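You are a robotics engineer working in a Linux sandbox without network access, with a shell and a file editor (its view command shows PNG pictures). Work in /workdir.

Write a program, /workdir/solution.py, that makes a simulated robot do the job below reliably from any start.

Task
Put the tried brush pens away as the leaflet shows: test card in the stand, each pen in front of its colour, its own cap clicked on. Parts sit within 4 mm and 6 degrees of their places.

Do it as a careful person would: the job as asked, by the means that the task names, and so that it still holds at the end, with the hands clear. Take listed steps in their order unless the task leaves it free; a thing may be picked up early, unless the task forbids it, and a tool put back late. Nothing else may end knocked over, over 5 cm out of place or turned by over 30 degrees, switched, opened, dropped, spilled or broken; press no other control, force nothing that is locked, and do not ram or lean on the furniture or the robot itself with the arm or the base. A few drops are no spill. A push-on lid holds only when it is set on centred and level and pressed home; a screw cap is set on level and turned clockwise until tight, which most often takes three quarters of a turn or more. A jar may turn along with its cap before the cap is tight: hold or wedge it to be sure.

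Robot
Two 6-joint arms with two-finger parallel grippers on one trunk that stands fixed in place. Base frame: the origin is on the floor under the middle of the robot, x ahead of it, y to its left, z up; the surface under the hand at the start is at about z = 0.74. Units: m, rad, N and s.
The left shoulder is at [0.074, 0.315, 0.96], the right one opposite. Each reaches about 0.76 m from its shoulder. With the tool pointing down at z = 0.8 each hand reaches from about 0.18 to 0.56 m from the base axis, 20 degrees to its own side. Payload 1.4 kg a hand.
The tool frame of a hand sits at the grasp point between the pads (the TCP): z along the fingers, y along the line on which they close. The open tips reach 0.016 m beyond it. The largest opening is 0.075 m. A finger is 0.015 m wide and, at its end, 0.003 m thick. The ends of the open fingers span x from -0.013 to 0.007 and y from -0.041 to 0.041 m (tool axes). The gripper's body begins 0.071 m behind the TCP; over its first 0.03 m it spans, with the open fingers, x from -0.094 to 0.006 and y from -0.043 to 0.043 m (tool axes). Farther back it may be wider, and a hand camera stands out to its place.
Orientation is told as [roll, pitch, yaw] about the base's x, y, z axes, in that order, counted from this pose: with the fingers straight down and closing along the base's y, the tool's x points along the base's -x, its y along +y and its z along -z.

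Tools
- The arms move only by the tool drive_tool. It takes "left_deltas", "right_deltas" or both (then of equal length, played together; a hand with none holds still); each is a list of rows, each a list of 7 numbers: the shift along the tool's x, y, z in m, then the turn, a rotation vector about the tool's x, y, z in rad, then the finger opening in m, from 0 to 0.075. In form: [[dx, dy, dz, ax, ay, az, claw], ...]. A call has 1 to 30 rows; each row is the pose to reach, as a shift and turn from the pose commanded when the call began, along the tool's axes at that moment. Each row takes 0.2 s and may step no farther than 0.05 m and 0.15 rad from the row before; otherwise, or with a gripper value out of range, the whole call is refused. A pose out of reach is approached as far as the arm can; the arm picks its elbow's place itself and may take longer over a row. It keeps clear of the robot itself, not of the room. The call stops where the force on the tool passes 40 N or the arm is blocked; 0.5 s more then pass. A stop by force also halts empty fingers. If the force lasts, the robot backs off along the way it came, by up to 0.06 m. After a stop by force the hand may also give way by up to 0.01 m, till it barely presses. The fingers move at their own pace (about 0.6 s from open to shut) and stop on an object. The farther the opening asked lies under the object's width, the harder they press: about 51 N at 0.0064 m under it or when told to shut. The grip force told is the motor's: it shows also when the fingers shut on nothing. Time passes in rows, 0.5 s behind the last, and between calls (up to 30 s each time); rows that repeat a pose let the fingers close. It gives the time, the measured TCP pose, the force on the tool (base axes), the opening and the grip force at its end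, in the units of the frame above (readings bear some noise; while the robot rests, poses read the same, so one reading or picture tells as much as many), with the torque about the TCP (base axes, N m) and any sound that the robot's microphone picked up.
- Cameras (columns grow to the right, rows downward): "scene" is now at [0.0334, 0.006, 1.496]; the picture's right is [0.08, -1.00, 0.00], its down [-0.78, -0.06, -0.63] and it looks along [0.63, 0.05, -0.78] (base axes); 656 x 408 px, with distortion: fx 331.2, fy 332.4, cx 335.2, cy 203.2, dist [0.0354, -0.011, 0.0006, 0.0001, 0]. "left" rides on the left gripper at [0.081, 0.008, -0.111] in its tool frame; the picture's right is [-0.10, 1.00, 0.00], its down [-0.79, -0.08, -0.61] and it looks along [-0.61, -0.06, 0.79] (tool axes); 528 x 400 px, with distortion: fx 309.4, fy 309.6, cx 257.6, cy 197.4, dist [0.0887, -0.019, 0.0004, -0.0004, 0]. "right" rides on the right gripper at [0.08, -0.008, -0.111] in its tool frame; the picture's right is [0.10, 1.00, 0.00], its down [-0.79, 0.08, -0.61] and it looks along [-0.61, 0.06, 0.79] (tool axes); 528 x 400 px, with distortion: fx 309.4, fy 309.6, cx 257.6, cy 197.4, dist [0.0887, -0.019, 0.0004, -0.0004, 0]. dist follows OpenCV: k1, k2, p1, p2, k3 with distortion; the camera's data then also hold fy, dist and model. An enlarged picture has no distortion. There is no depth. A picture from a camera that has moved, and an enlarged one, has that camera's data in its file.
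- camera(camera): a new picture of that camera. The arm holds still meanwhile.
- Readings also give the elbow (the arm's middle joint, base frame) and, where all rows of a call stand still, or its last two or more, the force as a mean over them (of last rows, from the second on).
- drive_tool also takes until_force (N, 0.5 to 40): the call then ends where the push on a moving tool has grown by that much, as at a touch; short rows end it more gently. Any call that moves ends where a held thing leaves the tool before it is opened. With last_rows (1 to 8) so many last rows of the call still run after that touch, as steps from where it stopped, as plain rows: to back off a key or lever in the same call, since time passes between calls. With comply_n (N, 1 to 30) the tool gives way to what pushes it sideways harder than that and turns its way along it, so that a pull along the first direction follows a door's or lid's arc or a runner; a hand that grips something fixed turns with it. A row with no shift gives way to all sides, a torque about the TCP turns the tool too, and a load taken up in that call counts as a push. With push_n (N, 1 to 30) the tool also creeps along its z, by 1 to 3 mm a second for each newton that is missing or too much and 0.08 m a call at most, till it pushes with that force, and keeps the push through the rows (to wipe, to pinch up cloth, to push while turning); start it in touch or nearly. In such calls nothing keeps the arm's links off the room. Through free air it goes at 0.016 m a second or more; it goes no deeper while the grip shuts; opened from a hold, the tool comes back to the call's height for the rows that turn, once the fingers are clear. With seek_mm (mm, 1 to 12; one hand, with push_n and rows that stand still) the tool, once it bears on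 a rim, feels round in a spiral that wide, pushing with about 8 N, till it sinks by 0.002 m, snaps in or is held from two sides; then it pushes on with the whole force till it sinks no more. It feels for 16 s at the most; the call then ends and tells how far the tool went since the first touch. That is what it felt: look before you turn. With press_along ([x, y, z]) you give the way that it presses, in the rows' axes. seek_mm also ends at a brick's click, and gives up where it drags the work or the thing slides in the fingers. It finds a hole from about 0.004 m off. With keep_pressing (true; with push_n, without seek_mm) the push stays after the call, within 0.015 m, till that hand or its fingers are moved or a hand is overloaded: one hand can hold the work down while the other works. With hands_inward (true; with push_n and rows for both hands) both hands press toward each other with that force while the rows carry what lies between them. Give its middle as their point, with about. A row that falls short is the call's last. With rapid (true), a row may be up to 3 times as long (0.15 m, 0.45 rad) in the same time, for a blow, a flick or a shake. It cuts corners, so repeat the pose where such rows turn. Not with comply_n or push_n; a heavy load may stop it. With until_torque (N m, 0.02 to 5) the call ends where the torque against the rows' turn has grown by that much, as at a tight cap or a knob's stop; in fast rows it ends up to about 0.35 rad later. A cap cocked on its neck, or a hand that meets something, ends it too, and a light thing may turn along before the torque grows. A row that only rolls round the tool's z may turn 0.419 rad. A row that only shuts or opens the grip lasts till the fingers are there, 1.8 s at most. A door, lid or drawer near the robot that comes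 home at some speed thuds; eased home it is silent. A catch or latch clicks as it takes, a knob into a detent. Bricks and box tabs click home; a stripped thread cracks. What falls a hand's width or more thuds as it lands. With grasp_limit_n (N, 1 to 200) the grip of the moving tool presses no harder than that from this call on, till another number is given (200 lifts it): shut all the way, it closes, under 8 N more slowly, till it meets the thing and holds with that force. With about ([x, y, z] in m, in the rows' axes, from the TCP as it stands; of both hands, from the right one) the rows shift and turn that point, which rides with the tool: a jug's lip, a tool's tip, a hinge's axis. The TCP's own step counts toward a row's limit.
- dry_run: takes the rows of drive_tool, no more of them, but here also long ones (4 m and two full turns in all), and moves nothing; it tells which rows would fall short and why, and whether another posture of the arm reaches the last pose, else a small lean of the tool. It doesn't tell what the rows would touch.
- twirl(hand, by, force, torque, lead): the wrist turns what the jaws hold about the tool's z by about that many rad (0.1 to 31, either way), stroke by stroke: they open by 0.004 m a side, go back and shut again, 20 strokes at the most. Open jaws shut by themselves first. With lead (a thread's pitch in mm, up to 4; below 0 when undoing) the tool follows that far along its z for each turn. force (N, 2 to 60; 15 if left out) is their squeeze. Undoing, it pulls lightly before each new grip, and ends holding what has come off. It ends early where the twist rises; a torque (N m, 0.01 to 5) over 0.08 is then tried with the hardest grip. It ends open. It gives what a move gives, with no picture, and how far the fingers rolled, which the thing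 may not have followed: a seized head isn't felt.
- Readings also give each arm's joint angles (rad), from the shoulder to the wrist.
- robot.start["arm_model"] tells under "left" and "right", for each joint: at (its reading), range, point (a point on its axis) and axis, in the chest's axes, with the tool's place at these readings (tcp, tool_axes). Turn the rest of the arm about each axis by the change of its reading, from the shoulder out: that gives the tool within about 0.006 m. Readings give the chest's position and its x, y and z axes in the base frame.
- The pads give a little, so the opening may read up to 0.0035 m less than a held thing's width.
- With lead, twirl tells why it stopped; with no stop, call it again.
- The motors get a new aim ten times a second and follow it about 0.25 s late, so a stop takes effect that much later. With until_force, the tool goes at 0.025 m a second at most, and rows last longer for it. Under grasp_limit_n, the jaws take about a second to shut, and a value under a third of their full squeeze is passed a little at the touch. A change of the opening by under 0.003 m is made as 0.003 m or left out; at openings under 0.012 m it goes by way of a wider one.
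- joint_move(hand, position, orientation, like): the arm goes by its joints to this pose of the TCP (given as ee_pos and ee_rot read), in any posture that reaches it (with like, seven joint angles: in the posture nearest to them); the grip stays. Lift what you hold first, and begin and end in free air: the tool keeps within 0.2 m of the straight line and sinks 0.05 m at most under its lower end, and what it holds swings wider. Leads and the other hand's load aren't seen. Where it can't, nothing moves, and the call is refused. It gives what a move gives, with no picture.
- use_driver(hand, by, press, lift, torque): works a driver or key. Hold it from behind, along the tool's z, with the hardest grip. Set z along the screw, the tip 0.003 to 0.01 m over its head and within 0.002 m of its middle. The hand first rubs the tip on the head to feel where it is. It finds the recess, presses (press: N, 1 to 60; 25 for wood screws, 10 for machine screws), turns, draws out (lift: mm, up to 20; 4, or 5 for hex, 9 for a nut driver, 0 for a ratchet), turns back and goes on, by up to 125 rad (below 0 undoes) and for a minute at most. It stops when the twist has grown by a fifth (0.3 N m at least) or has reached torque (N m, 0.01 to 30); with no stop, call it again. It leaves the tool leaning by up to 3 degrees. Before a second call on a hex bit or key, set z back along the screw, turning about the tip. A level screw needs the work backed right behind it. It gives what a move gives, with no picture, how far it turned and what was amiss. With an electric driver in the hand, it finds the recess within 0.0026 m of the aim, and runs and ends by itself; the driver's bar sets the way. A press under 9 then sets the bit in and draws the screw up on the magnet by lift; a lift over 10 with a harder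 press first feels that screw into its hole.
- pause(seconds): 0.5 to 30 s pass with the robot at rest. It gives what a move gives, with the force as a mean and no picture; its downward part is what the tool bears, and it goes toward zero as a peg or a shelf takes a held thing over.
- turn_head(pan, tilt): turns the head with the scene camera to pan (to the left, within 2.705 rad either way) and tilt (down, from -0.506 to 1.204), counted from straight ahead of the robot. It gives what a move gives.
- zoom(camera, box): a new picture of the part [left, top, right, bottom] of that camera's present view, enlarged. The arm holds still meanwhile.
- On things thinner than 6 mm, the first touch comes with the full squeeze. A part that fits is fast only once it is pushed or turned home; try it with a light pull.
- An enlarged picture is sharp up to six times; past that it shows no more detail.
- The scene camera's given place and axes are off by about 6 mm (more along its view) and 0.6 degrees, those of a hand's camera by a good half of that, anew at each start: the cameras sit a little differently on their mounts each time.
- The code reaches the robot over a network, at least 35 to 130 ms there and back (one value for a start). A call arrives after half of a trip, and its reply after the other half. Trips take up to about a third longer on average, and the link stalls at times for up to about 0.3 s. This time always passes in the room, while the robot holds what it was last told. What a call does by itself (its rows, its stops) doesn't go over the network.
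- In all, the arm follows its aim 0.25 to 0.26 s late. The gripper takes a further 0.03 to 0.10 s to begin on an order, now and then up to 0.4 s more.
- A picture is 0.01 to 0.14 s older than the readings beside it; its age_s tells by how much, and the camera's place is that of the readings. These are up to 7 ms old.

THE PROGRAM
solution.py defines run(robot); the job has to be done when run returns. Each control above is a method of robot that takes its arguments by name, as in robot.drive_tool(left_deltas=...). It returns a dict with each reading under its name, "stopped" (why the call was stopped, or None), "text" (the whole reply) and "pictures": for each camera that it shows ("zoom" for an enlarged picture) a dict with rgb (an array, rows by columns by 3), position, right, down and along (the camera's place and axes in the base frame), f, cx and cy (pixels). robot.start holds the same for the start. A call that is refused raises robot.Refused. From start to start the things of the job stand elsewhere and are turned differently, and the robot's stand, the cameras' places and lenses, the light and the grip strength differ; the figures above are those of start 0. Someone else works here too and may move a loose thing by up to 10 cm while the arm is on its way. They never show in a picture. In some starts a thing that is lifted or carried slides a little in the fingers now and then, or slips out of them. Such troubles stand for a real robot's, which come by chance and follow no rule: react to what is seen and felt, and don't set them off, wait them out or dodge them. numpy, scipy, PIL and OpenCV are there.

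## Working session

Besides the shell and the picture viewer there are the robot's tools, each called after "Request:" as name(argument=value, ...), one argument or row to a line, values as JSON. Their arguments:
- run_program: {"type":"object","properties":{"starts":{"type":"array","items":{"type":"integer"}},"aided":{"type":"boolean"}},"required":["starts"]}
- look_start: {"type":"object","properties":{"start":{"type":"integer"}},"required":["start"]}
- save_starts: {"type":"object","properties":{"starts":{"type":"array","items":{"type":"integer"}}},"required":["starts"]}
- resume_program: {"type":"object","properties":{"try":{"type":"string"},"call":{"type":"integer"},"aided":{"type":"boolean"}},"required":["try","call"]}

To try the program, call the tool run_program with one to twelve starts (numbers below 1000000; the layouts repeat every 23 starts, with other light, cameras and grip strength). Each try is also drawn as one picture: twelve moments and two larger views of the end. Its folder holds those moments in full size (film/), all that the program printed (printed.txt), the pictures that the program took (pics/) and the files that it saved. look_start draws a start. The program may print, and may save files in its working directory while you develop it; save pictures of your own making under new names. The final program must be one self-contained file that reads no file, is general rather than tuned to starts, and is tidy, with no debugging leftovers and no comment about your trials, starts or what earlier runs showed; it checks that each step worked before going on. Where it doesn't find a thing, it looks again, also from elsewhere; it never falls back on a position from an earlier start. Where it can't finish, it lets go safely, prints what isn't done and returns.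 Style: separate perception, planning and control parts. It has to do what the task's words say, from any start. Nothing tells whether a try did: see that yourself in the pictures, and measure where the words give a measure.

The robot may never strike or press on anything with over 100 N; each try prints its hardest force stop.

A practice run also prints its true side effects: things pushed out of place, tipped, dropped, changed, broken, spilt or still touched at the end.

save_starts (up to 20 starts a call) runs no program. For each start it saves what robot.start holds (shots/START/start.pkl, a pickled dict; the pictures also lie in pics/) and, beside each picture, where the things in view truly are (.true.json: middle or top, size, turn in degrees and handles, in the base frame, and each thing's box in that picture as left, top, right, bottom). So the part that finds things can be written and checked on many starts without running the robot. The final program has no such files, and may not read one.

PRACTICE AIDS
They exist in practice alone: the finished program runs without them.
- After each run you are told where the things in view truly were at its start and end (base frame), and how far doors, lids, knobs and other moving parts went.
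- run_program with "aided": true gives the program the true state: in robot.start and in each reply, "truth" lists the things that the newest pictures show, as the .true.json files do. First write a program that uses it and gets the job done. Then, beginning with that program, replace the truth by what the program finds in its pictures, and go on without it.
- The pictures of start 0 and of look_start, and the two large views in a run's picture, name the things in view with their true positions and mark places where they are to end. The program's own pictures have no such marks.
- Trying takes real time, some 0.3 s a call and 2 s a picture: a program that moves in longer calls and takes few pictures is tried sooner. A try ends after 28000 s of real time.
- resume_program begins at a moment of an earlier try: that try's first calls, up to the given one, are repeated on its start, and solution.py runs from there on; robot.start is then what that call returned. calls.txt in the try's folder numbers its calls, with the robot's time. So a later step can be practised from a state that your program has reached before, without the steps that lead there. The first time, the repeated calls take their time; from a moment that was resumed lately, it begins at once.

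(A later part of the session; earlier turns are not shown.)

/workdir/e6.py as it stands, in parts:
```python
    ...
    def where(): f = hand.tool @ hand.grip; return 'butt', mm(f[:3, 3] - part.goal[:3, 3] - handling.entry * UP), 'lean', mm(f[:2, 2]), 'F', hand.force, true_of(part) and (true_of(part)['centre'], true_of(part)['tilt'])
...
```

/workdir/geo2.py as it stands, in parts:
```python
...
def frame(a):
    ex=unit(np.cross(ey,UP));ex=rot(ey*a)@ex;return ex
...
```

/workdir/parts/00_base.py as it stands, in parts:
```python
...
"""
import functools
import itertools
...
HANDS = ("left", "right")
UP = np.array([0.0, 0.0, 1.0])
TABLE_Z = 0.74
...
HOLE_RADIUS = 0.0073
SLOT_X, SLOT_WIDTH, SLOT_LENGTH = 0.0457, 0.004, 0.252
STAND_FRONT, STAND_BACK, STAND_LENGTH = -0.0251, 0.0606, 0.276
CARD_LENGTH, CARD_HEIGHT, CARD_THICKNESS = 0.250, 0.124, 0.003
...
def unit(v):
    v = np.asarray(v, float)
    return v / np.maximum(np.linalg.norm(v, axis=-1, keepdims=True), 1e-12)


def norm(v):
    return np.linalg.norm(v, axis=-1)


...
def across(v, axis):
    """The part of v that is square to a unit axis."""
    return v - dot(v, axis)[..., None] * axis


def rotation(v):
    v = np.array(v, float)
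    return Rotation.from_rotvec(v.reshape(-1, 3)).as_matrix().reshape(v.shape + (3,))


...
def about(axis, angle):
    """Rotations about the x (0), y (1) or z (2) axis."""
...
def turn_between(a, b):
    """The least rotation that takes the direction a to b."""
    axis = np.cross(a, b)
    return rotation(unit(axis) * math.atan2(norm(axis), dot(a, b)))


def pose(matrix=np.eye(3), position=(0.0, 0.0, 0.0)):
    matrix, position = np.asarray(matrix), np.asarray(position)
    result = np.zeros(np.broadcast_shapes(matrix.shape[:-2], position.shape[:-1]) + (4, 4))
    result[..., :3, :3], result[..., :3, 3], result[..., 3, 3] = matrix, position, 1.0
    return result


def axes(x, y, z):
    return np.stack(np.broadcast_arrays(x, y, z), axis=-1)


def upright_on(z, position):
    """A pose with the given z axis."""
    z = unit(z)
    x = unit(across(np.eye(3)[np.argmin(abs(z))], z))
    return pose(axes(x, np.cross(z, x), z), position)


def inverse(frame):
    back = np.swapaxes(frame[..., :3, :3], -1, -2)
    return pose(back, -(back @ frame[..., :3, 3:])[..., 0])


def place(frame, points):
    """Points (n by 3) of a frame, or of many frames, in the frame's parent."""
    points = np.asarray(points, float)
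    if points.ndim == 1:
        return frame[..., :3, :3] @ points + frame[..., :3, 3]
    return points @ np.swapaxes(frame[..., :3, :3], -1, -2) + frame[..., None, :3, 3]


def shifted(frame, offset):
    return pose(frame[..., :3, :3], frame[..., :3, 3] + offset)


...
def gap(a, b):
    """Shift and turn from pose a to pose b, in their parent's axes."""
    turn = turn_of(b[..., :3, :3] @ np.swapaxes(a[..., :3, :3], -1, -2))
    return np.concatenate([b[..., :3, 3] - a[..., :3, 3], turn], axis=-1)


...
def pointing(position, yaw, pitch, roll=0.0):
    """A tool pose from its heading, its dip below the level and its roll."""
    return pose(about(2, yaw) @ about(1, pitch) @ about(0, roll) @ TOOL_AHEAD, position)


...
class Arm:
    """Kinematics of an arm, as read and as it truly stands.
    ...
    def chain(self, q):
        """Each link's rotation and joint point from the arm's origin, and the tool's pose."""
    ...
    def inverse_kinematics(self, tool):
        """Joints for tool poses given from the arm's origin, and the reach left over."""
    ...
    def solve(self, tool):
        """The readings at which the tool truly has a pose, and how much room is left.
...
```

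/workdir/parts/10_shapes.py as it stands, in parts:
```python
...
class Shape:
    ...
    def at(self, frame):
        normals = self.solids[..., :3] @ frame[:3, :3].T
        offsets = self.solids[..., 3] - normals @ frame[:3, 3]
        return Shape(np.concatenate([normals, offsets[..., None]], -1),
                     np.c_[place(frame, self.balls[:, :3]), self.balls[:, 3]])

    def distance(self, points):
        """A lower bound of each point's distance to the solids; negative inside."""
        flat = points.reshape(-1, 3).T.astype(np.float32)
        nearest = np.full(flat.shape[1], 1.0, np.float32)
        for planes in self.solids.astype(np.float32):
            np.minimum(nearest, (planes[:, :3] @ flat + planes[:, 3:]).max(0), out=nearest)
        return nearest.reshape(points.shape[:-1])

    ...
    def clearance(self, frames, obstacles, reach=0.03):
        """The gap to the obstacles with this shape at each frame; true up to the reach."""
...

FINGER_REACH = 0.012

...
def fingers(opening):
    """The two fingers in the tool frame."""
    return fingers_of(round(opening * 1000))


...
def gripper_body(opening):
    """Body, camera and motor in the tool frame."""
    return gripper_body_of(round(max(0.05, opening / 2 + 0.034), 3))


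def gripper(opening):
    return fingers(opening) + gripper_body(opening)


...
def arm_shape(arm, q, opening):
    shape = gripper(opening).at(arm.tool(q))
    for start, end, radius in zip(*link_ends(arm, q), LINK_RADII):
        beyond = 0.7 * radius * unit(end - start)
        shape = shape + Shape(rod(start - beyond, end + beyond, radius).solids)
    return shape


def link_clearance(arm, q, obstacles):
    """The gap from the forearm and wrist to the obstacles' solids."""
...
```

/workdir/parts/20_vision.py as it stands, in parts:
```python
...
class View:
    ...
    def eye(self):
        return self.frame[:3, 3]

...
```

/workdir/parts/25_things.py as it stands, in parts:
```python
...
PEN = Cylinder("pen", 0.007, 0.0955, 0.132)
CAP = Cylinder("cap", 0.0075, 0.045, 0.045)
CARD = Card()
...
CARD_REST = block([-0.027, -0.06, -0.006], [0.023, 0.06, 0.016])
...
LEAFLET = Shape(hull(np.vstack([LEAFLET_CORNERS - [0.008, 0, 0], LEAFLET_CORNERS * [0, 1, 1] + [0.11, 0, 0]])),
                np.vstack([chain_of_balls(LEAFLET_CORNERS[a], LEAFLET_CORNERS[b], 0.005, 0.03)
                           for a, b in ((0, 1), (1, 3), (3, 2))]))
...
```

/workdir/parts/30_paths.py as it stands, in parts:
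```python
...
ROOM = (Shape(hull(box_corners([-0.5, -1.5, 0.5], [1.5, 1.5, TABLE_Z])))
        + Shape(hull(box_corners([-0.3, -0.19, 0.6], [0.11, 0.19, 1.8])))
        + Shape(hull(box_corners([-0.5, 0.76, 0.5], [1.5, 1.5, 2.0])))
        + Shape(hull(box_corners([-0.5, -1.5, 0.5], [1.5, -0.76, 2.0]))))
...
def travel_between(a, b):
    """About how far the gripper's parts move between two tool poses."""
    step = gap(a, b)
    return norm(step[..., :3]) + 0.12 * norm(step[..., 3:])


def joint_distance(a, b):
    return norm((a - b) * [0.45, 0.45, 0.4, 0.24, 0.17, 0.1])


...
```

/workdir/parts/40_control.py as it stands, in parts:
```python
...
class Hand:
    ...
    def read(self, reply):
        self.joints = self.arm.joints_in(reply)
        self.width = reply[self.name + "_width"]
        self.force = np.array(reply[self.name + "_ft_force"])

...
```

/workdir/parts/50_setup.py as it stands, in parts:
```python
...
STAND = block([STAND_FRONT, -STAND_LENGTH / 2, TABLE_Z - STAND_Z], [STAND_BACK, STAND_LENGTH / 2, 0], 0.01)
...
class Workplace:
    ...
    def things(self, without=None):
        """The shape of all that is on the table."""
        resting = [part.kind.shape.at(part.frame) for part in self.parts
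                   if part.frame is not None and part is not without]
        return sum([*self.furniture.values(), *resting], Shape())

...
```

```bash
cd /workdir && cp -r parts /tmp/parts_014 && sed -i 's/^FINGER_REACH = 0.012/FINGER_REACH = 0.016/' parts/10_shapes.py && sed -i 's/^SLOT_X, SLOT_WIDTH, SLOT_LENGTH = 0.0457, 0.004, 0.252/SLOT_X, SLOT_WIDTH, SLOT_DEPTH = 0.0457, 0.004, 0.02/' parts/00_base.py && grep -n SLOT_LENGTH parts/*; cat > parts/35_plans.py <<'E'


# ---- grips, and the cheapest way from where a part is to where it belongs
#
# A grip is the pose of a part in the tool frame. Each kind of part has a handling, which
# knows its grips and how to take it, pass it on and mount it.

PAD = np.array([-0.002, 0.0, FINGER_REACH - 0.011])
WRIST = np.array([-Arm.FLANGE[2] * -1, 0.0, -Arm.FLANGE[0]])
WIDE_OPEN = 0.075
STANDOFF, LIFT = 0.055, 0.045
HAND_OVER_COST, PUT_DOWN_COST = 1.0, 1.5

Pick = collections.namedtuple("Pick", "cost hand grip entry tool opening")


def backed(tools, distance):
    return shifted(tools, -distance * tools[..., :3, 2])


def pinched_at(grips):
    """The point of a part that lies between the pads."""
    return place(inverse(grips), PAD)


def shortfall(margin, least, enough):
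    """0 for a margin that is enough, rising to 1 at the least, and infinite under that."""
    return np.where(margin < least, np.inf, np.clip((enough - margin) / (enough - least), 0, 1) ** 2)


def work_cost(arm, tools, openings, obstacles, rise, squeeze=0.0):
    """How ill each tool pose suits for working, with a way back and a way up from it.

    The openings are those of the open and the shut fingers, which may overlap the obstacles
    by the squeeze.
    """
    flat = tools.reshape(-1, 4, 4)
    q, room = arm.solve(flat)
    cost = shortfall(room, 0.03, 0.2)
    body = gripper_body(openings[0])

    def room_at(poses):
        return 0.5 * shortfall(arm.solve(poses)[1], 0.0, 0.1)

    def finger_cost(i):
        way = [(openings[0], backed(flat[i], back)) for back in (0.0, 0.012, 0.028)]
        way += [(np.mean(openings), flat[i]), (openings[1], flat[i]), (openings[1], shifted(flat[i], 0.015 * UP))]
        gaps = np.min([fingers(opening).clearance(poses, obstacles, 0.004) for opening, poses in way], axis=0)
        return shortfall(gaps, -squeeze, 0.004) + 1000 * np.maximum(-gaps, 0)

    for test in (lambda i: room_at(backed(flat[i], 0.6 * STANDOFF)) + room_at(shifted(flat[i], rise * UP)),
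                 lambda i: shortfall(body.clearance(flat[i], obstacles, 0.014), 0.003, 0.014),
                 lambda i: shortfall(link_clearance(arm, q[i], obstacles), 0.005, 0.02),
                 finger_cost,
                 lambda i: shortfall(body.clearance(backed(flat[i], STANDOFF), obstacles, 0.01), 0.002, 0.01)):
        live = np.flatnonzero(np.isfinite(cost))
        if len(live):
            cost[live] += test(live)
    return cost.reshape(tools.shape[:-2])


def meeting_room(arm, tools):
    """The room that an arm's joints have at tool poses and a way back from them."""
    return np.minimum(arm.solve(tools)[1], arm.solve(backed(tools, STANDOFF))[1])


class Handling:
    """The grips that a kind of part allows; the spins are the turns that leave it the same."""

    def __init__(self, kind, grips, spins):
        self.kind, self.spins = kind, spins
        self.grips = grips[kind.shape.clearance(grips, gripper_body(0.03)) > 0.006]
        self.loose, self.wide = kind.width + 0.010, kind.width + 0.020

    def tools(self, frame, grips):
        """The tool pose for each grip and spin, with the part at a frame."""
        return frame @ self.spins @ inverse(grips)[..., None, :, :]

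    def partner_costs(self, grip, others):
        """For each of the other grips and each spin, how ill it goes with a grip."""
        takers = self.tools(grip, others)
        cost = shortfall(-takers[..., 2, 2], -0.6, -0.2)
        for shape, least, enough in ((fingers(self.wide), 0.002, 0.008), (gripper(self.wide), 0.002, 0.012)):
            live = np.isfinite(cost)
            if live.any():
                cost[live] += 0.5 * shortfall(shape.clearance(takers[live], shape, enough), least, enough)
        return cost

    @functools.cached_property
    def passes(self):
        """The cost of a hand-over from each grip to each other."""
        costs = np.full((len(self.grips),) * 2, np.inf)
        pads = pinched_at(self.grips)
        for i, grip in enumerate(self.grips):
            later = np.flatnonzero((np.arange(len(pads)) > i) & (norm(pads - pads[i]) > 0.018))
            costs[i, later] = HAND_OVER_COST + self.partner_costs(grip, self.grips[later]).min(1, initial=np.inf)
        return np.minimum(costs, costs.T)


class CylinderHandling(Handling):
    """Pens and caps are held across their axis; `entry` is how far they go down into place."""

    def __init__(self, kind, stations, entry):
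        angles = np.radians(np.arange(-165, 181, 15))
        grips = pose(about(1, angles), PAD)[:, None] @ pose(position=-np.outer(stations, UP))
        super().__init__(kind, grips.reshape(-1, 4, 4), pose(about(2, angles)))
        self.entry = entry

    def squared(self, grip):
        """A grip as it is once the pads have squared the part."""
        pinched = pinched_at(grip) * UP
        turn = turn_between(grip[:3, 2], unit(grip[:3, 2] * [1, 0, 1]))
        return pose(turn @ grip[:3, :3], place(grip, pinched) * [1, 0, 1]) @ pose(position=-pinched)

    def nearest_tool(self, frame, grip, tool):
        """Of the tool poses that hold the part at a frame with a grip, the one most like a pose."""
        options = frame @ pose(about(2, np.linspace(-math.pi, math.pi, 1440))) @ inverse(grip)
        return options[np.argmax((options[:, :3, :3] * tool[:3, :3]).sum((1, 2)))]

    def meeting_tools(self, giver, grip, middle, random, count=6000):
        """Poses for the giver's tool in a hand-over."""
        tools = pointing(np.zeros(3), giver.side * random.uniform(-2.2, 0.4, count),
                         random.uniform(-0.4, 1.7, count), random.uniform(-2.0, 2.0, count))
        return shifted(tools, middle + random.uniform(-1, 1, (count, 3)) * [0.05, 0.08, 0.05])

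    def meeting_costs(self, giver, taker, grips, middle):
        """How hard it is for the arms to meet, for some grips of one and all grips of the other."""
        return np.zeros((len(grips), len(self.grips)))

    def mounts(self, arm, goal, grips, obstacles):
        """For each grip, tool poses with the part in its place and their costs."""
        tools = self.tools(goal, grips)
        cost = work_cost(arm, tools, (self.loose, self.kind.width), obstacles, self.entry + 0.012)
        if self.kind is CAP:
            lever = norm(place(arm.base, arm.chain(arm.solve(tools)[0])[1][..., 3, :])[..., :2] - goal[:2, 3])
            cost += 0.4 * shortfall(pinched_at(grips)[..., 2:], 0.0, 0.03) + 1.5 * shortfall(-lever, -0.19, -0.11)
        return tools, cost

    def stays(self, arm, frame, grips, obstacles, opening=None, back=0.0, squeeze=0.0):
        """For each grip, tool poses on the part as it rests at a frame and their costs."""
        tools = backed(self.tools(frame, grips), back)
        cost = shortfall(-abs(tools[..., 2, 1]), -0.45, 0.0)
        level = np.isfinite(cost)
        cost[level] += work_cost(arm, tools[level], (opening or self.wide, self.kind.width), obstacles, LIFT, squeeze)
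        return tools, cost

    def ways_to_take(self, frame):
        """Ways of taking the part from a frame, plainest first: each an extra cost and a function
        of arm, grips and obstacles that gives entry poses, tool poses, costs and the opening."""
        def way(spare, back, arm, grips, obstacles):
            tools, cost = self.stays(arm, levelled(frame), grips, obstacles, self.kind.width + spare, back, 0.003)
            return tools, tools, cost, self.kind.width + spare

        return [(extra, functools.partial(way, spare, back))
                for spare, back, extra in ((0.018, 0.0, 0.0), (0.018, 0.003, 0.2), (0.011, 0.0, 0.3),
                                           (0.018, 0.005, 0.4), (0.011, 0.005, 0.7), (0.007, 0.005, 1.2))]


def card_in_slot(side, lean, depth, tilt=0.0, inset=0.0, aside=0.0):
    """The card's pose in the stand's frame, told by its lower corner on one side.

    It leans toward the robot, and is tilted so that its other corner is the higher.
    """
    corner = np.array([0.0, side * CARD_LENGTH / 2, 0.0])
    return (pose(about(1, -lean), [SLOT_X + aside, 0, 0])
            @ pose(about(0, -side * tilt), corner - [0, side * inset, depth]) @ pose(position=-corner))


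def depth_at(lean):
    """How deep the card can go into the slot when it leans."""
    return min(SLOT_DEPTH - 0.002, 0.0012 / max(abs(lean), 1e-3))


class CardHandling(Handling):
    """The card is held by its faces, near an edge."""

    LEANS = np.radians([0, 2, 4, 6, 8, 10, 12])
    TILT, INSET = math.radians(4), 0.008

    def __init__(self, inset=0.012):
        end, top = CARD_LENGTH / 2 - inset, CARD_HEIGHT - inset
        spots = [(0.0, top, range(-30, 31, 30)), (0.0, inset, range(150, 211, 30))]
        for side in (-1, 1):
            spots += [(side * y, z, -side * np.array(angles)) for y, z, angles in (
                (end, top, range(-15, 106, 15)), (end, 0.085, range(45, 121, 15)), (end, 0.05, range(60, 121, 30)),
                (0.075, top, range(-30, 46, 15)), (end, inset, range(105, 166, 30)))]
        tools = []
        for y, z, angles in spots:
            for angle, flip in itertools.product(np.radians(list(angles)), (-1, 1)):
                along, closing = np.array([0, math.sin(angle), -math.cos(angle)]), np.array([flip, 0, 0])
                tools.append(pose(axes(np.cross(closing, along), closing, along), [0, y, z]) @ pose(position=-PAD))
        super().__init__(CARD, inverse(np.array(tools)), np.eye(4)[None])

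    def squared(self, grip):
        pinched = pinched_at(grip) * [0, 1, 1]
        turn = turn_between(grip[:3, 0], np.array([0, np.sign(grip[1, 0]), 0]))
        return pose(turn @ grip[:3, :3], place(grip, pinched) * [1, 0, 1]) @ pose(position=-pinched)

    def nearest_tool(self, frame, grip, tool):
        return frame @ inverse(grip)

    @staticmethod
    def meeting_frames(middle, count=5000):
        """Poses of the card between the arms in which the head sees its face."""
        random = np.random.default_rng(0)
        facing = pose(about(1, 0.7) @ rotation(random.uniform(-1, 1, (count, 3)) * [0, 0.9, 0.9])
                      @ about(0, random.uniform(-math.pi, math.pi, count)),
                      middle + random.uniform([-0.04, -0.12, 0.02], [0.06, 0.12, 0.14], (count, 3)))
        return facing @ pose(position=-CARD.middle)

    def meeting_tools(self, giver, grip, middle, random):
        return self.meeting_frames(middle) @ inverse(grip)

    def meeting_costs(self, giver, taker, grips, middle):
        frames, inward = self.meeting_frames(middle)[:, None], []
        for arm, held in ((giver, grips), (taker, self.grips)):
            tools = frames @ inverse(held)
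            wrists = place(tools, WRIST)
            easy = (meeting_room(arm, tools) > 0.15) & (wrists[..., 2] > 0.87)
            inward.append(np.where(easy, -arm.side * wrists[..., 1], 1.0).astype(np.float32))
        counts = np.array([(own[:, None] + inward[1] < -0.12).sum(0) for own in inward[0].T])
        return shortfall(counts, 2, 25)

    def mounts(self, arm, goal, grips, obstacles):
        stand = goal @ inverse(card_in_slot(1, 0.0, SLOT_DEPTH))
        frames = np.array([card_in_slot(1, lean, depth_at(lean)) for lean in self.LEANS])
        tools = stand @ frames @ inverse(grips)[..., None, :, :]
        cost = work_cost(arm, tools, (self.loose, CARD.width), obstacles, 0.03) + (self.LEANS / 0.12) ** 2
        spot = pinched_at(grips)[..., None, :]
        for side in (-1, 1):
            frames = np.array([card_in_slot(side, lean, -0.012, self.TILT, self.INSET) for lean in self.LEANS])
            room = arm.solve(stand @ frames @ inverse(grips)[..., None, :, :])[1]
            cost += np.where(side * spot[..., 1] >= 0, shortfall(room, 0.03, 0.2), 0.0)
        return tools, cost + 0.6 * shortfall(abs(spot[..., 1]), 0.0, 0.11)

    def ways_to_take(self, frame):
        """Where the card is too far, the shutting fingers swing its near end round, rest and all."""
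        def way(swing, arm, grips, obstacles):
            tools = self.tools(frame @ pose(about(2, swing)), grips)
            opening = WIDE_OPEN if swing else 0.035
            cost = work_cost(arm, tools, (opening, CARD.width), obstacles, LIFT)
            spots = pinched_at(grips)
            off = place(inverse(tools[:, 0]) @ frame, spots[:, None])[:, :, 1]
            sweep = about(0, (np.clip(off, -0.022, 0.022) - off) / Arm.FLANGE[0])
            entries = tools @ pose(sweep, WRIST) @ pose(position=-WRIST)
            cost += shortfall(meeting_room(arm, entries), 0.02, 0.05)
            return entries, tools, cost + np.where(swing and abs(spots[:, 1:2]) < 0.1, np.inf, 0.0), opening

        return [((swing / 0.27) ** 2 + 0.2 * (swing != 0), functools.partial(way, swing))
                for swing in np.radians([0, -6, 6, -11, 11, -15, 15, -19, 19, -22, 22, -25, 25])]


HOLE_DEPTH = 0.029
HANDLINGS = {PEN: CylinderHandling(PEN, (0.012, 0.03, 0.045, 0.064, 0.082), HOLE_DEPTH),
             CAP: CylinderHandling(CAP, (0.004, 0.01, 0.016, 0.0225, 0.029, 0.035, 0.041), PEN.length - PEN.body),
             CARD: CardHandling()}


def levelled(frame):
    """A lying cylinder's frame, spun so that its y axis is level."""
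    z = frame[:3, 2]
    if abs(z[2]) > 0.9:
        return frame
    x = unit(across(UP, z))
    return pose(axes(x, np.cross(z, x), z), frame[:3, 3])


def free_spots(kind, stand, things):
    """Poses in which a pen or cap may be put down on the table, between the arms."""
    if kind is CARD:
        return []
    places = np.array([[max(stand[0, 3] - ahead, 0.3), y, TABLE_Z] for ahead in (0.26, 0.2, 0.14)
                       for y in np.arange(-0.18, 0.19, 0.045)])
    cramped = shortfall(things.distance(places + 0.003 * UP) - kind.length / 2, 0.015, 0.06)
    best = places[np.argmin(cramped + 3 * norm(places[:, :2] - [0.33, 0.0]))]
    spots = [levelled(upright_on(axis, best + kind.radius * UP - axis * kind.length / 2))
             for axis in about(2, np.arange(8) * math.pi / 4)[:, 0]]
    return spots + [pose(position=best)] * (kind is CAP)


class Plan:
    """What it costs to bring a part to its goal from each grip of each hand.

    The hands meet about the middle; the spots are poses in which the part may be put down,
    to be taken anew.
    """

    def __init__(self, arms, kind, goal, obstacles, middle, spots):
        self.arms, self.goal, self.obstacles, self.middle, self.spots = arms, goal, obstacles, middle, spots
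        self.handling = handling = HANDLINGS[kind]
        grips = handling.grips
        self.values = {name: handling.mounts(arms[name], goal, grips, obstacles)[1].min(1) for name in HANDS}
        stays = {name: np.reshape([handling.stays(arms[name], spot, grips, obstacles)[1].min(1) for spot in spots],
                                  (len(spots), len(grips))) for name in HANDS}
        passes = handling.passes + handling.meeting_costs(arms["left"], arms["right"], grips, middle)
        passes = {"left": passes, "right": passes.T}
        for _ in range(4):
            self.spot_values = PUT_DOWN_COST + np.min(
                [(stays[name] + self.values[name]).min(1) for name in HANDS], axis=0)
            self.values = {name: np.min([self.values[name], (passes[name] + self.values[other]).min(1),
                                         (stays[name].T + self.spot_values).min(1, initial=np.inf)], axis=0)
                           for name, other in (HANDS, HANDS[::-1])}

    def best_pick(self, frame, joints, failed):
        """How to take the part from a frame, unlike the tool poses that have failed; or None."""
        best = Pick(np.inf, *[None] * 5)
        for (extra, way), name in itertools.product(self.handling.ways_to_take(frame), HANDS):
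            useful = np.flatnonzero(self.values[name] + extra < best.cost)
            if len(useful):
                arm, grips = self.arms[name], self.handling.grips[useful]
                entries, tools, cost, opening = way(arm, grips, self.obstacles)
                cost += (extra + self.values[name][useful, None]
                         + 0.5 * joint_distance(arm.solve(tools)[0], joints[name]))
                for tool in failed:
                    cost += 3 * shortfall(travel_between(tool, tools), 0.0, 0.05)
                i = np.unravel_index(cost.argmin(), cost.shape)
                if cost[i] < best.cost:
                    best = Pick(cost[i], name, grips[i[0]], entries[i], tools[i], opening)
        return best if best.hand else None

    def next_steps(self, name, grip):
        """What a hand with a grip may do next, cheapest first: cost, step and its pose.

        The pose is the tool's for "mount" and "put down", and the other hand's grip
        for "hand over".
        """
        handling, arm, other = self.handling, self.arms[name], HANDS[name == "left"]
        tools, cost = handling.mounts(arm, self.goal, grip, self.obstacles)
        steps = [(cost.min(), "mount", tools[cost.argmin()])]
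        for spot, value in zip(self.spots, self.spot_values):
            tools, cost = handling.stays(arm, spot, grip, self.obstacles)
            steps.append((cost.min() + value, "put down", tools[cost.argmin()]))
        costs = (HAND_OVER_COST + self.values[other]
                 + handling.meeting_costs(arm, self.arms[other], grip[None], self.middle)[0])
        useful = np.flatnonzero(costs < steps[0][0])
        costs = costs[useful] + handling.partner_costs(grip, handling.grips[useful]).min(1, initial=np.inf)
        steps += [(cost, "hand over", handling.grips[i]) for i, cost in zip(useful, costs)]
        return sorted((step for step in steps if np.isfinite(step[0])), key=lambda step: step[0])


def find_meeting(giver, taker, handling, grip, new_grip, middle, obstacles, random):
    """Joints for both arms at which a part may pass from a grip to a new one; or None."""
    fits = handling.partner_costs(grip, new_grip[None])[0]
    spins = np.flatnonzero(fits < fits.min() + 0.3)
    if not len(spins):
        return None
    first = handling.meeting_tools(giver, grip, middle, random)
    spins = random.choice(spins, len(first))
    second = first @ handling.tools(grip, new_grip)[spins]
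    cost = (fits[spins] + norm((first + second)[:, :3, 3] / 2 - middle)
            + shortfall(meeting_room(giver, first), 0.1, 0.45) + shortfall(meeting_room(taker, second), 0.1, 0.45))
    shape, best = gripper(handling.wide), (np.inf, None)
    for i in np.argsort(cost)[:min(60, np.isfinite(cost).sum())]:
        joints = giver.solve(first[i])[0], taker.solve(second[i])[0]
        total = cost[i] + shortfall(handling.kind.shape.clearance(first[i] @ grip, obstacles), 0.015, 0.03)
        for arm, q, partner, partner_q in ((giver, joints[0], taker, joints[1]), (taker, joints[1], giver, joints[0])):
            way = arm.solve(backed(arm.tool(q), np.array([[0.0], [0.015], [0.03], [STANDOFF]])))[0]
            opposite = arm_shape(partner, partner_q, handling.wide)
            total += (shortfall(clearance(arm, way, shape, obstacles).min(), 0.015, 0.03)
                      + shortfall(link_clearance(arm, way, opposite).min(), 0.02, 0.06)
                      + shortfall(shape.clearance(arm.tool(way[1:]), opposite).min(), 0.002, 0.008))
        if total < best[0]:
            best = (total, joints)
    return best[1]
E
sed -i 's/^WRIST = .*/WRIST = np.array([Arm.FLANGE[2], 0.0, -Arm.FLANGE[0]])/' parts/35_plans.py
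sed -i 's/^import functools/import collections\nimport functools/' parts/00_base.py; sed -i '/^WIDE_OPEN = 0.075/d' parts/40_control.py
cat > truths.py <<'E'
def truth_of(s):
    T={}
    for f in glob.glob('/workdir/shots/%d/pics/*.true.json'%s):
        j=json.load(open(f))
        for x in (j if isinstance(j,list) else j.get('things',[])): T[x['name']]=x
    return T
STANDS={0:(.55,.13),1:(.65,-.02),5:(.65,-.02),10:(.65,-.02),15:(.6,.08),17:(.65,.03),19:(.55,-.02),20:(.65,-.02)}
def card_frame(x): return pose(about(2,np.radians(x['yaw']+90)),[*x['centre'][:2],.746])
def cdesc(H):
    p=pinched_at(H);t=inverse(H);return 'y%.0f z%.0f a%.0f f%+.0f'%(p[1]*1e3,p[2]*1e3,np.degrees(np.arctan2(t[1,2],-t[2,2])),t[0,1])
E
cat > t15.py <<'E'
exec(open('lib.py').read());exec(open('truths.py').read())
from multiprocessing import Pool
H=HANDLINGS[CARD];t=time.time();print(len(H.grips),np.isfinite(H.passes).mean(),time.time()-t)
def one(s):
    rng=np.random.default_rng(0);arms={n:Arm(n) for n in HANDS}
    T=truth_of(s);sx,sy=T['pink pen stand']['centre'][:2] if 'pink pen stand' in T else STANDS[s]
    stand=pose(position=[sx-.0178,sy,.78]);F=card_frame(T['pen test card'])
    O=ROOM+STAND.at(stand)+LEAFLET.at(pose(position=[sx+.18,sy+.05,0]))+CARD_REST.at(F)
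    mid=np.array([stand[0,3]-.18,0,.95]);t=time.time()
    pl=Plan(arms,CARD,stand@card_in_slot(1,0,SLOT_DEPTH),O,mid,[]);t1=time.time()-t
    p=pl.best_pick(F,{n:np.zeros(6) for n in HANDS},[])
    if p is None: return '%d NONE'%s
    o='%d (%.2f %.2f) %.1fs pick %s %.1f %s sw%.0f'%(s,sx,sy,t1,p.hand[0],p.cost,cdesc(p.grip),np.degrees(gap(F,p.tool@p.grip)[5]));name,g=p.hand,p.grip
    for k in range(5):
        for j,(c,st,tg) in enumerate(pl.next_steps(name,g)[:8]):
            if st=='mount': return o+' | M lean%.0f c%.1f'%(-np.degrees(gap(stand,tg@g)[4]),c)
            oth=HANDS[name=='left']
            if find_meeting(arms[name],arms[oth],H,g,tg,mid,O,rng) is not None: name,g=oth,tg;o+=' | %s%s %s'%('!'*j,name[0],cdesc(g));break
        else: return o+' STUCK'
    return o
with Pool(8) as P: print('\n'.join(P.map(one,range(23))))
E
nproc; OMP_NUM_THREADS=1 timeout 500 python3 t15.py
```

```text
2
114 0.5718682671591259 0.10716724395751953
```

```bash
cd /workdir && pkill -f t15.py; sed -i 's/^with Pool.*/if len(sys.argv)>1 and sys.argv[1]=="p":\n    import cProfile,pstats;pr=cProfile.Profile();pr.enable();print(one(5));pr.disable();pstats.Stats(pr).sort_stats("cumtime").print_stats(14)\nelse:\n    for s in range(23): print(one(s),flush=True)/' t15.py && OMP_NUM_THREADS=1 timeout 200 python3 t15.py p 2>&1 | cut -c1-150 | tail -28; free -m
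```

```text
114 0.5718682671591259 0.09072017669677734
5 NONE
         8067 function calls (8055 primitive calls) in 6.999 seconds

   Ordered by: cumulative time
   List reduced from 241 to 14 due to restriction <14>

   ncalls  tottime  percall  cumtime  percall filename:lineno(function)
        1    0.000    0.000    6.999    6.999 /workdir/t15.py:4(one)
        1    0.000    0.000    6.996    6.996 /workdir/parts/35_plans.py:288(__init__)
        1    0.123    0.123    6.983    6.983 /workdir/parts/35_plans.py:214(meeting_costs)
        2    0.004    0.002    6.768    3.384 /workdir/parts/35_plans.py:62(meeting_room)
       10    0.329    0.033    6.717    0.672 /workdir/parts/00_base.py:287(solve)
       10    0.103    0.010    5.419    0.542 /workdir/parts/00_base.py:264(slip)
       10    0.497    0.050    5.316    0.532 /workdir/parts/00_base.py:254(weight_torques)
       10    1.493    0.149    3.395    0.340 /workdir/parts/00_base.py:193(chain)
       10    0.527    0.053    0.867    0.087 /workdir/parts/00_base.py:233(inverse_kinematics)
      153    0.761    0.005    0.762    0.005 /workdir/parts/00_base.py:67(about)
       30    0.282    0.009    0.529    0.018 /workdir/parts/00_base.py:49(dot)
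      224    0.406    0.002    0.406    0.002 {method 'reduce' of 'numpy.ufunc' objects}


               total        used        free      shared  buff/cache   available
Mem:            3984         401        3505          13         295        3582
Swap:              0           0           0
```

```bash
cd /workdir && python3 - <<'E'
import re
s=open('parts/35_plans.py').read()
old=s[s.index("    def meeting_costs(self, giver, taker, grips, middle):\n        frames, inward"):s.index("    def mounts(self, arm, goal, grips, obstacles):\n        stand =")]
new='''    def meeting_costs(self, giver, taker, grips, middle):
        frames = self.meeting_frames(middle)

        def inward(arm, grip):
            """How far the wrist is toward the other arm's side; 1 where it is out of reach."""
            tools = frames @ inverse(grip)
            q, spare = arm.inverse_kinematics(inverse(arm.base) @ tools)
            wrists = place(tools, WRIST)
            easy = (spare > 0.025) & (np.minimum(q - Arm.LOW, Arm.HIGH - q).min(1) > 0.2) & (wrists[:, 2] > 0.87)
            return np.where(easy, -arm.side * wrists[:, 1], 1.0)

        takers = np.array([inward(taker, grip) for grip in self.grips])
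        return shortfall(np.array([(inward(giver, grip) + takers < -0.12).sum(1) for grip in grips]), 2, 25)

'''
open('parts/35_plans.py','w').write(s.replace(old,new))
E
cat > /tmp/d.py <<'E'
exec(open('/workdir/lib.py').read());exec(open('/workdir/truths.py').read())
H=HANDLINGS[CARD];arms={n:Arm(n) for n in HANDS}
for sx,sy in ((.55,.13),(.6,.03),(.65,-.02),(.65,.03)):
    stand=pose(position=[sx-.0178,sy,.78]);O=ROOM+STAND.at(stand)+LEAFLET.at(pose(position=[sx+.18,sy+.05,0]))
    for n in HANDS:
        t,c=H.mounts(arms[n],stand@card_in_slot(1,0,SLOT_DEPTH),H.grips,O);m=c.min(1)
        print(sx,sy,n,np.isfinite(m).sum(),[(cdesc(H.grips[i]),int(c[i].argmin()*2),round(m[i],1)) for i in np.argsort(m)[:3] if np.isfinite(m[i])])
t=time.time();M=H.meeting_costs(arms['left'],arms['right'],H.grips,np.array([.45,0,.95]));print(np.isfinite(M).mean(),np.isfinite(M+H.passes).mean(),time.time()-t)
E
cd /workdir; OMP_NUM_THREADS=1 timeout 200 python3 /tmp/d.py
```

```text
0.55 0.13 left 35 [('y75 z112 a-30 f-1', 4, np.float64(0.4)), ('y75 z112 a-15 f-1', 4, np.float64(0.4)), ('y75 z112 a-45 f-1', 4, np.float64(0.4))]
0.55 0.13 right 14 [('y-113 z85 a75 f-1', 0, np.float64(0.0)), ('y-113 z112 a90 f-1', 0, np.float64(0.0)), ('y-113 z112 a75 f-1', 0, np.float64(0.0))]
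0.6 0.03 left 16 [('y113 z85 a-45 f+1', 10, np.float64(2.1)), ('y113 z85 a-45 f-1', 10, np.float64(2.1)), ('y113 z50 a-60 f+1', 10, np.float64(2.1))]
0.6 0.03 right 18 [('y-113 z85 a75 f-1', 6, np.float64(0.8)), ('y-113 z112 a75 f-1', 6, np.float64(0.8)), ('y-113 z112 a60 f+1', 8, np.float64(1.4))]
0.65 -0.02 left 0 []
0.65 -0.02 right 0 []
0.65 0.03 left 0 []
0.65 0.03 right 0 []
0.4345183133271776 0.31078793474915356 0.7422232627868652
```

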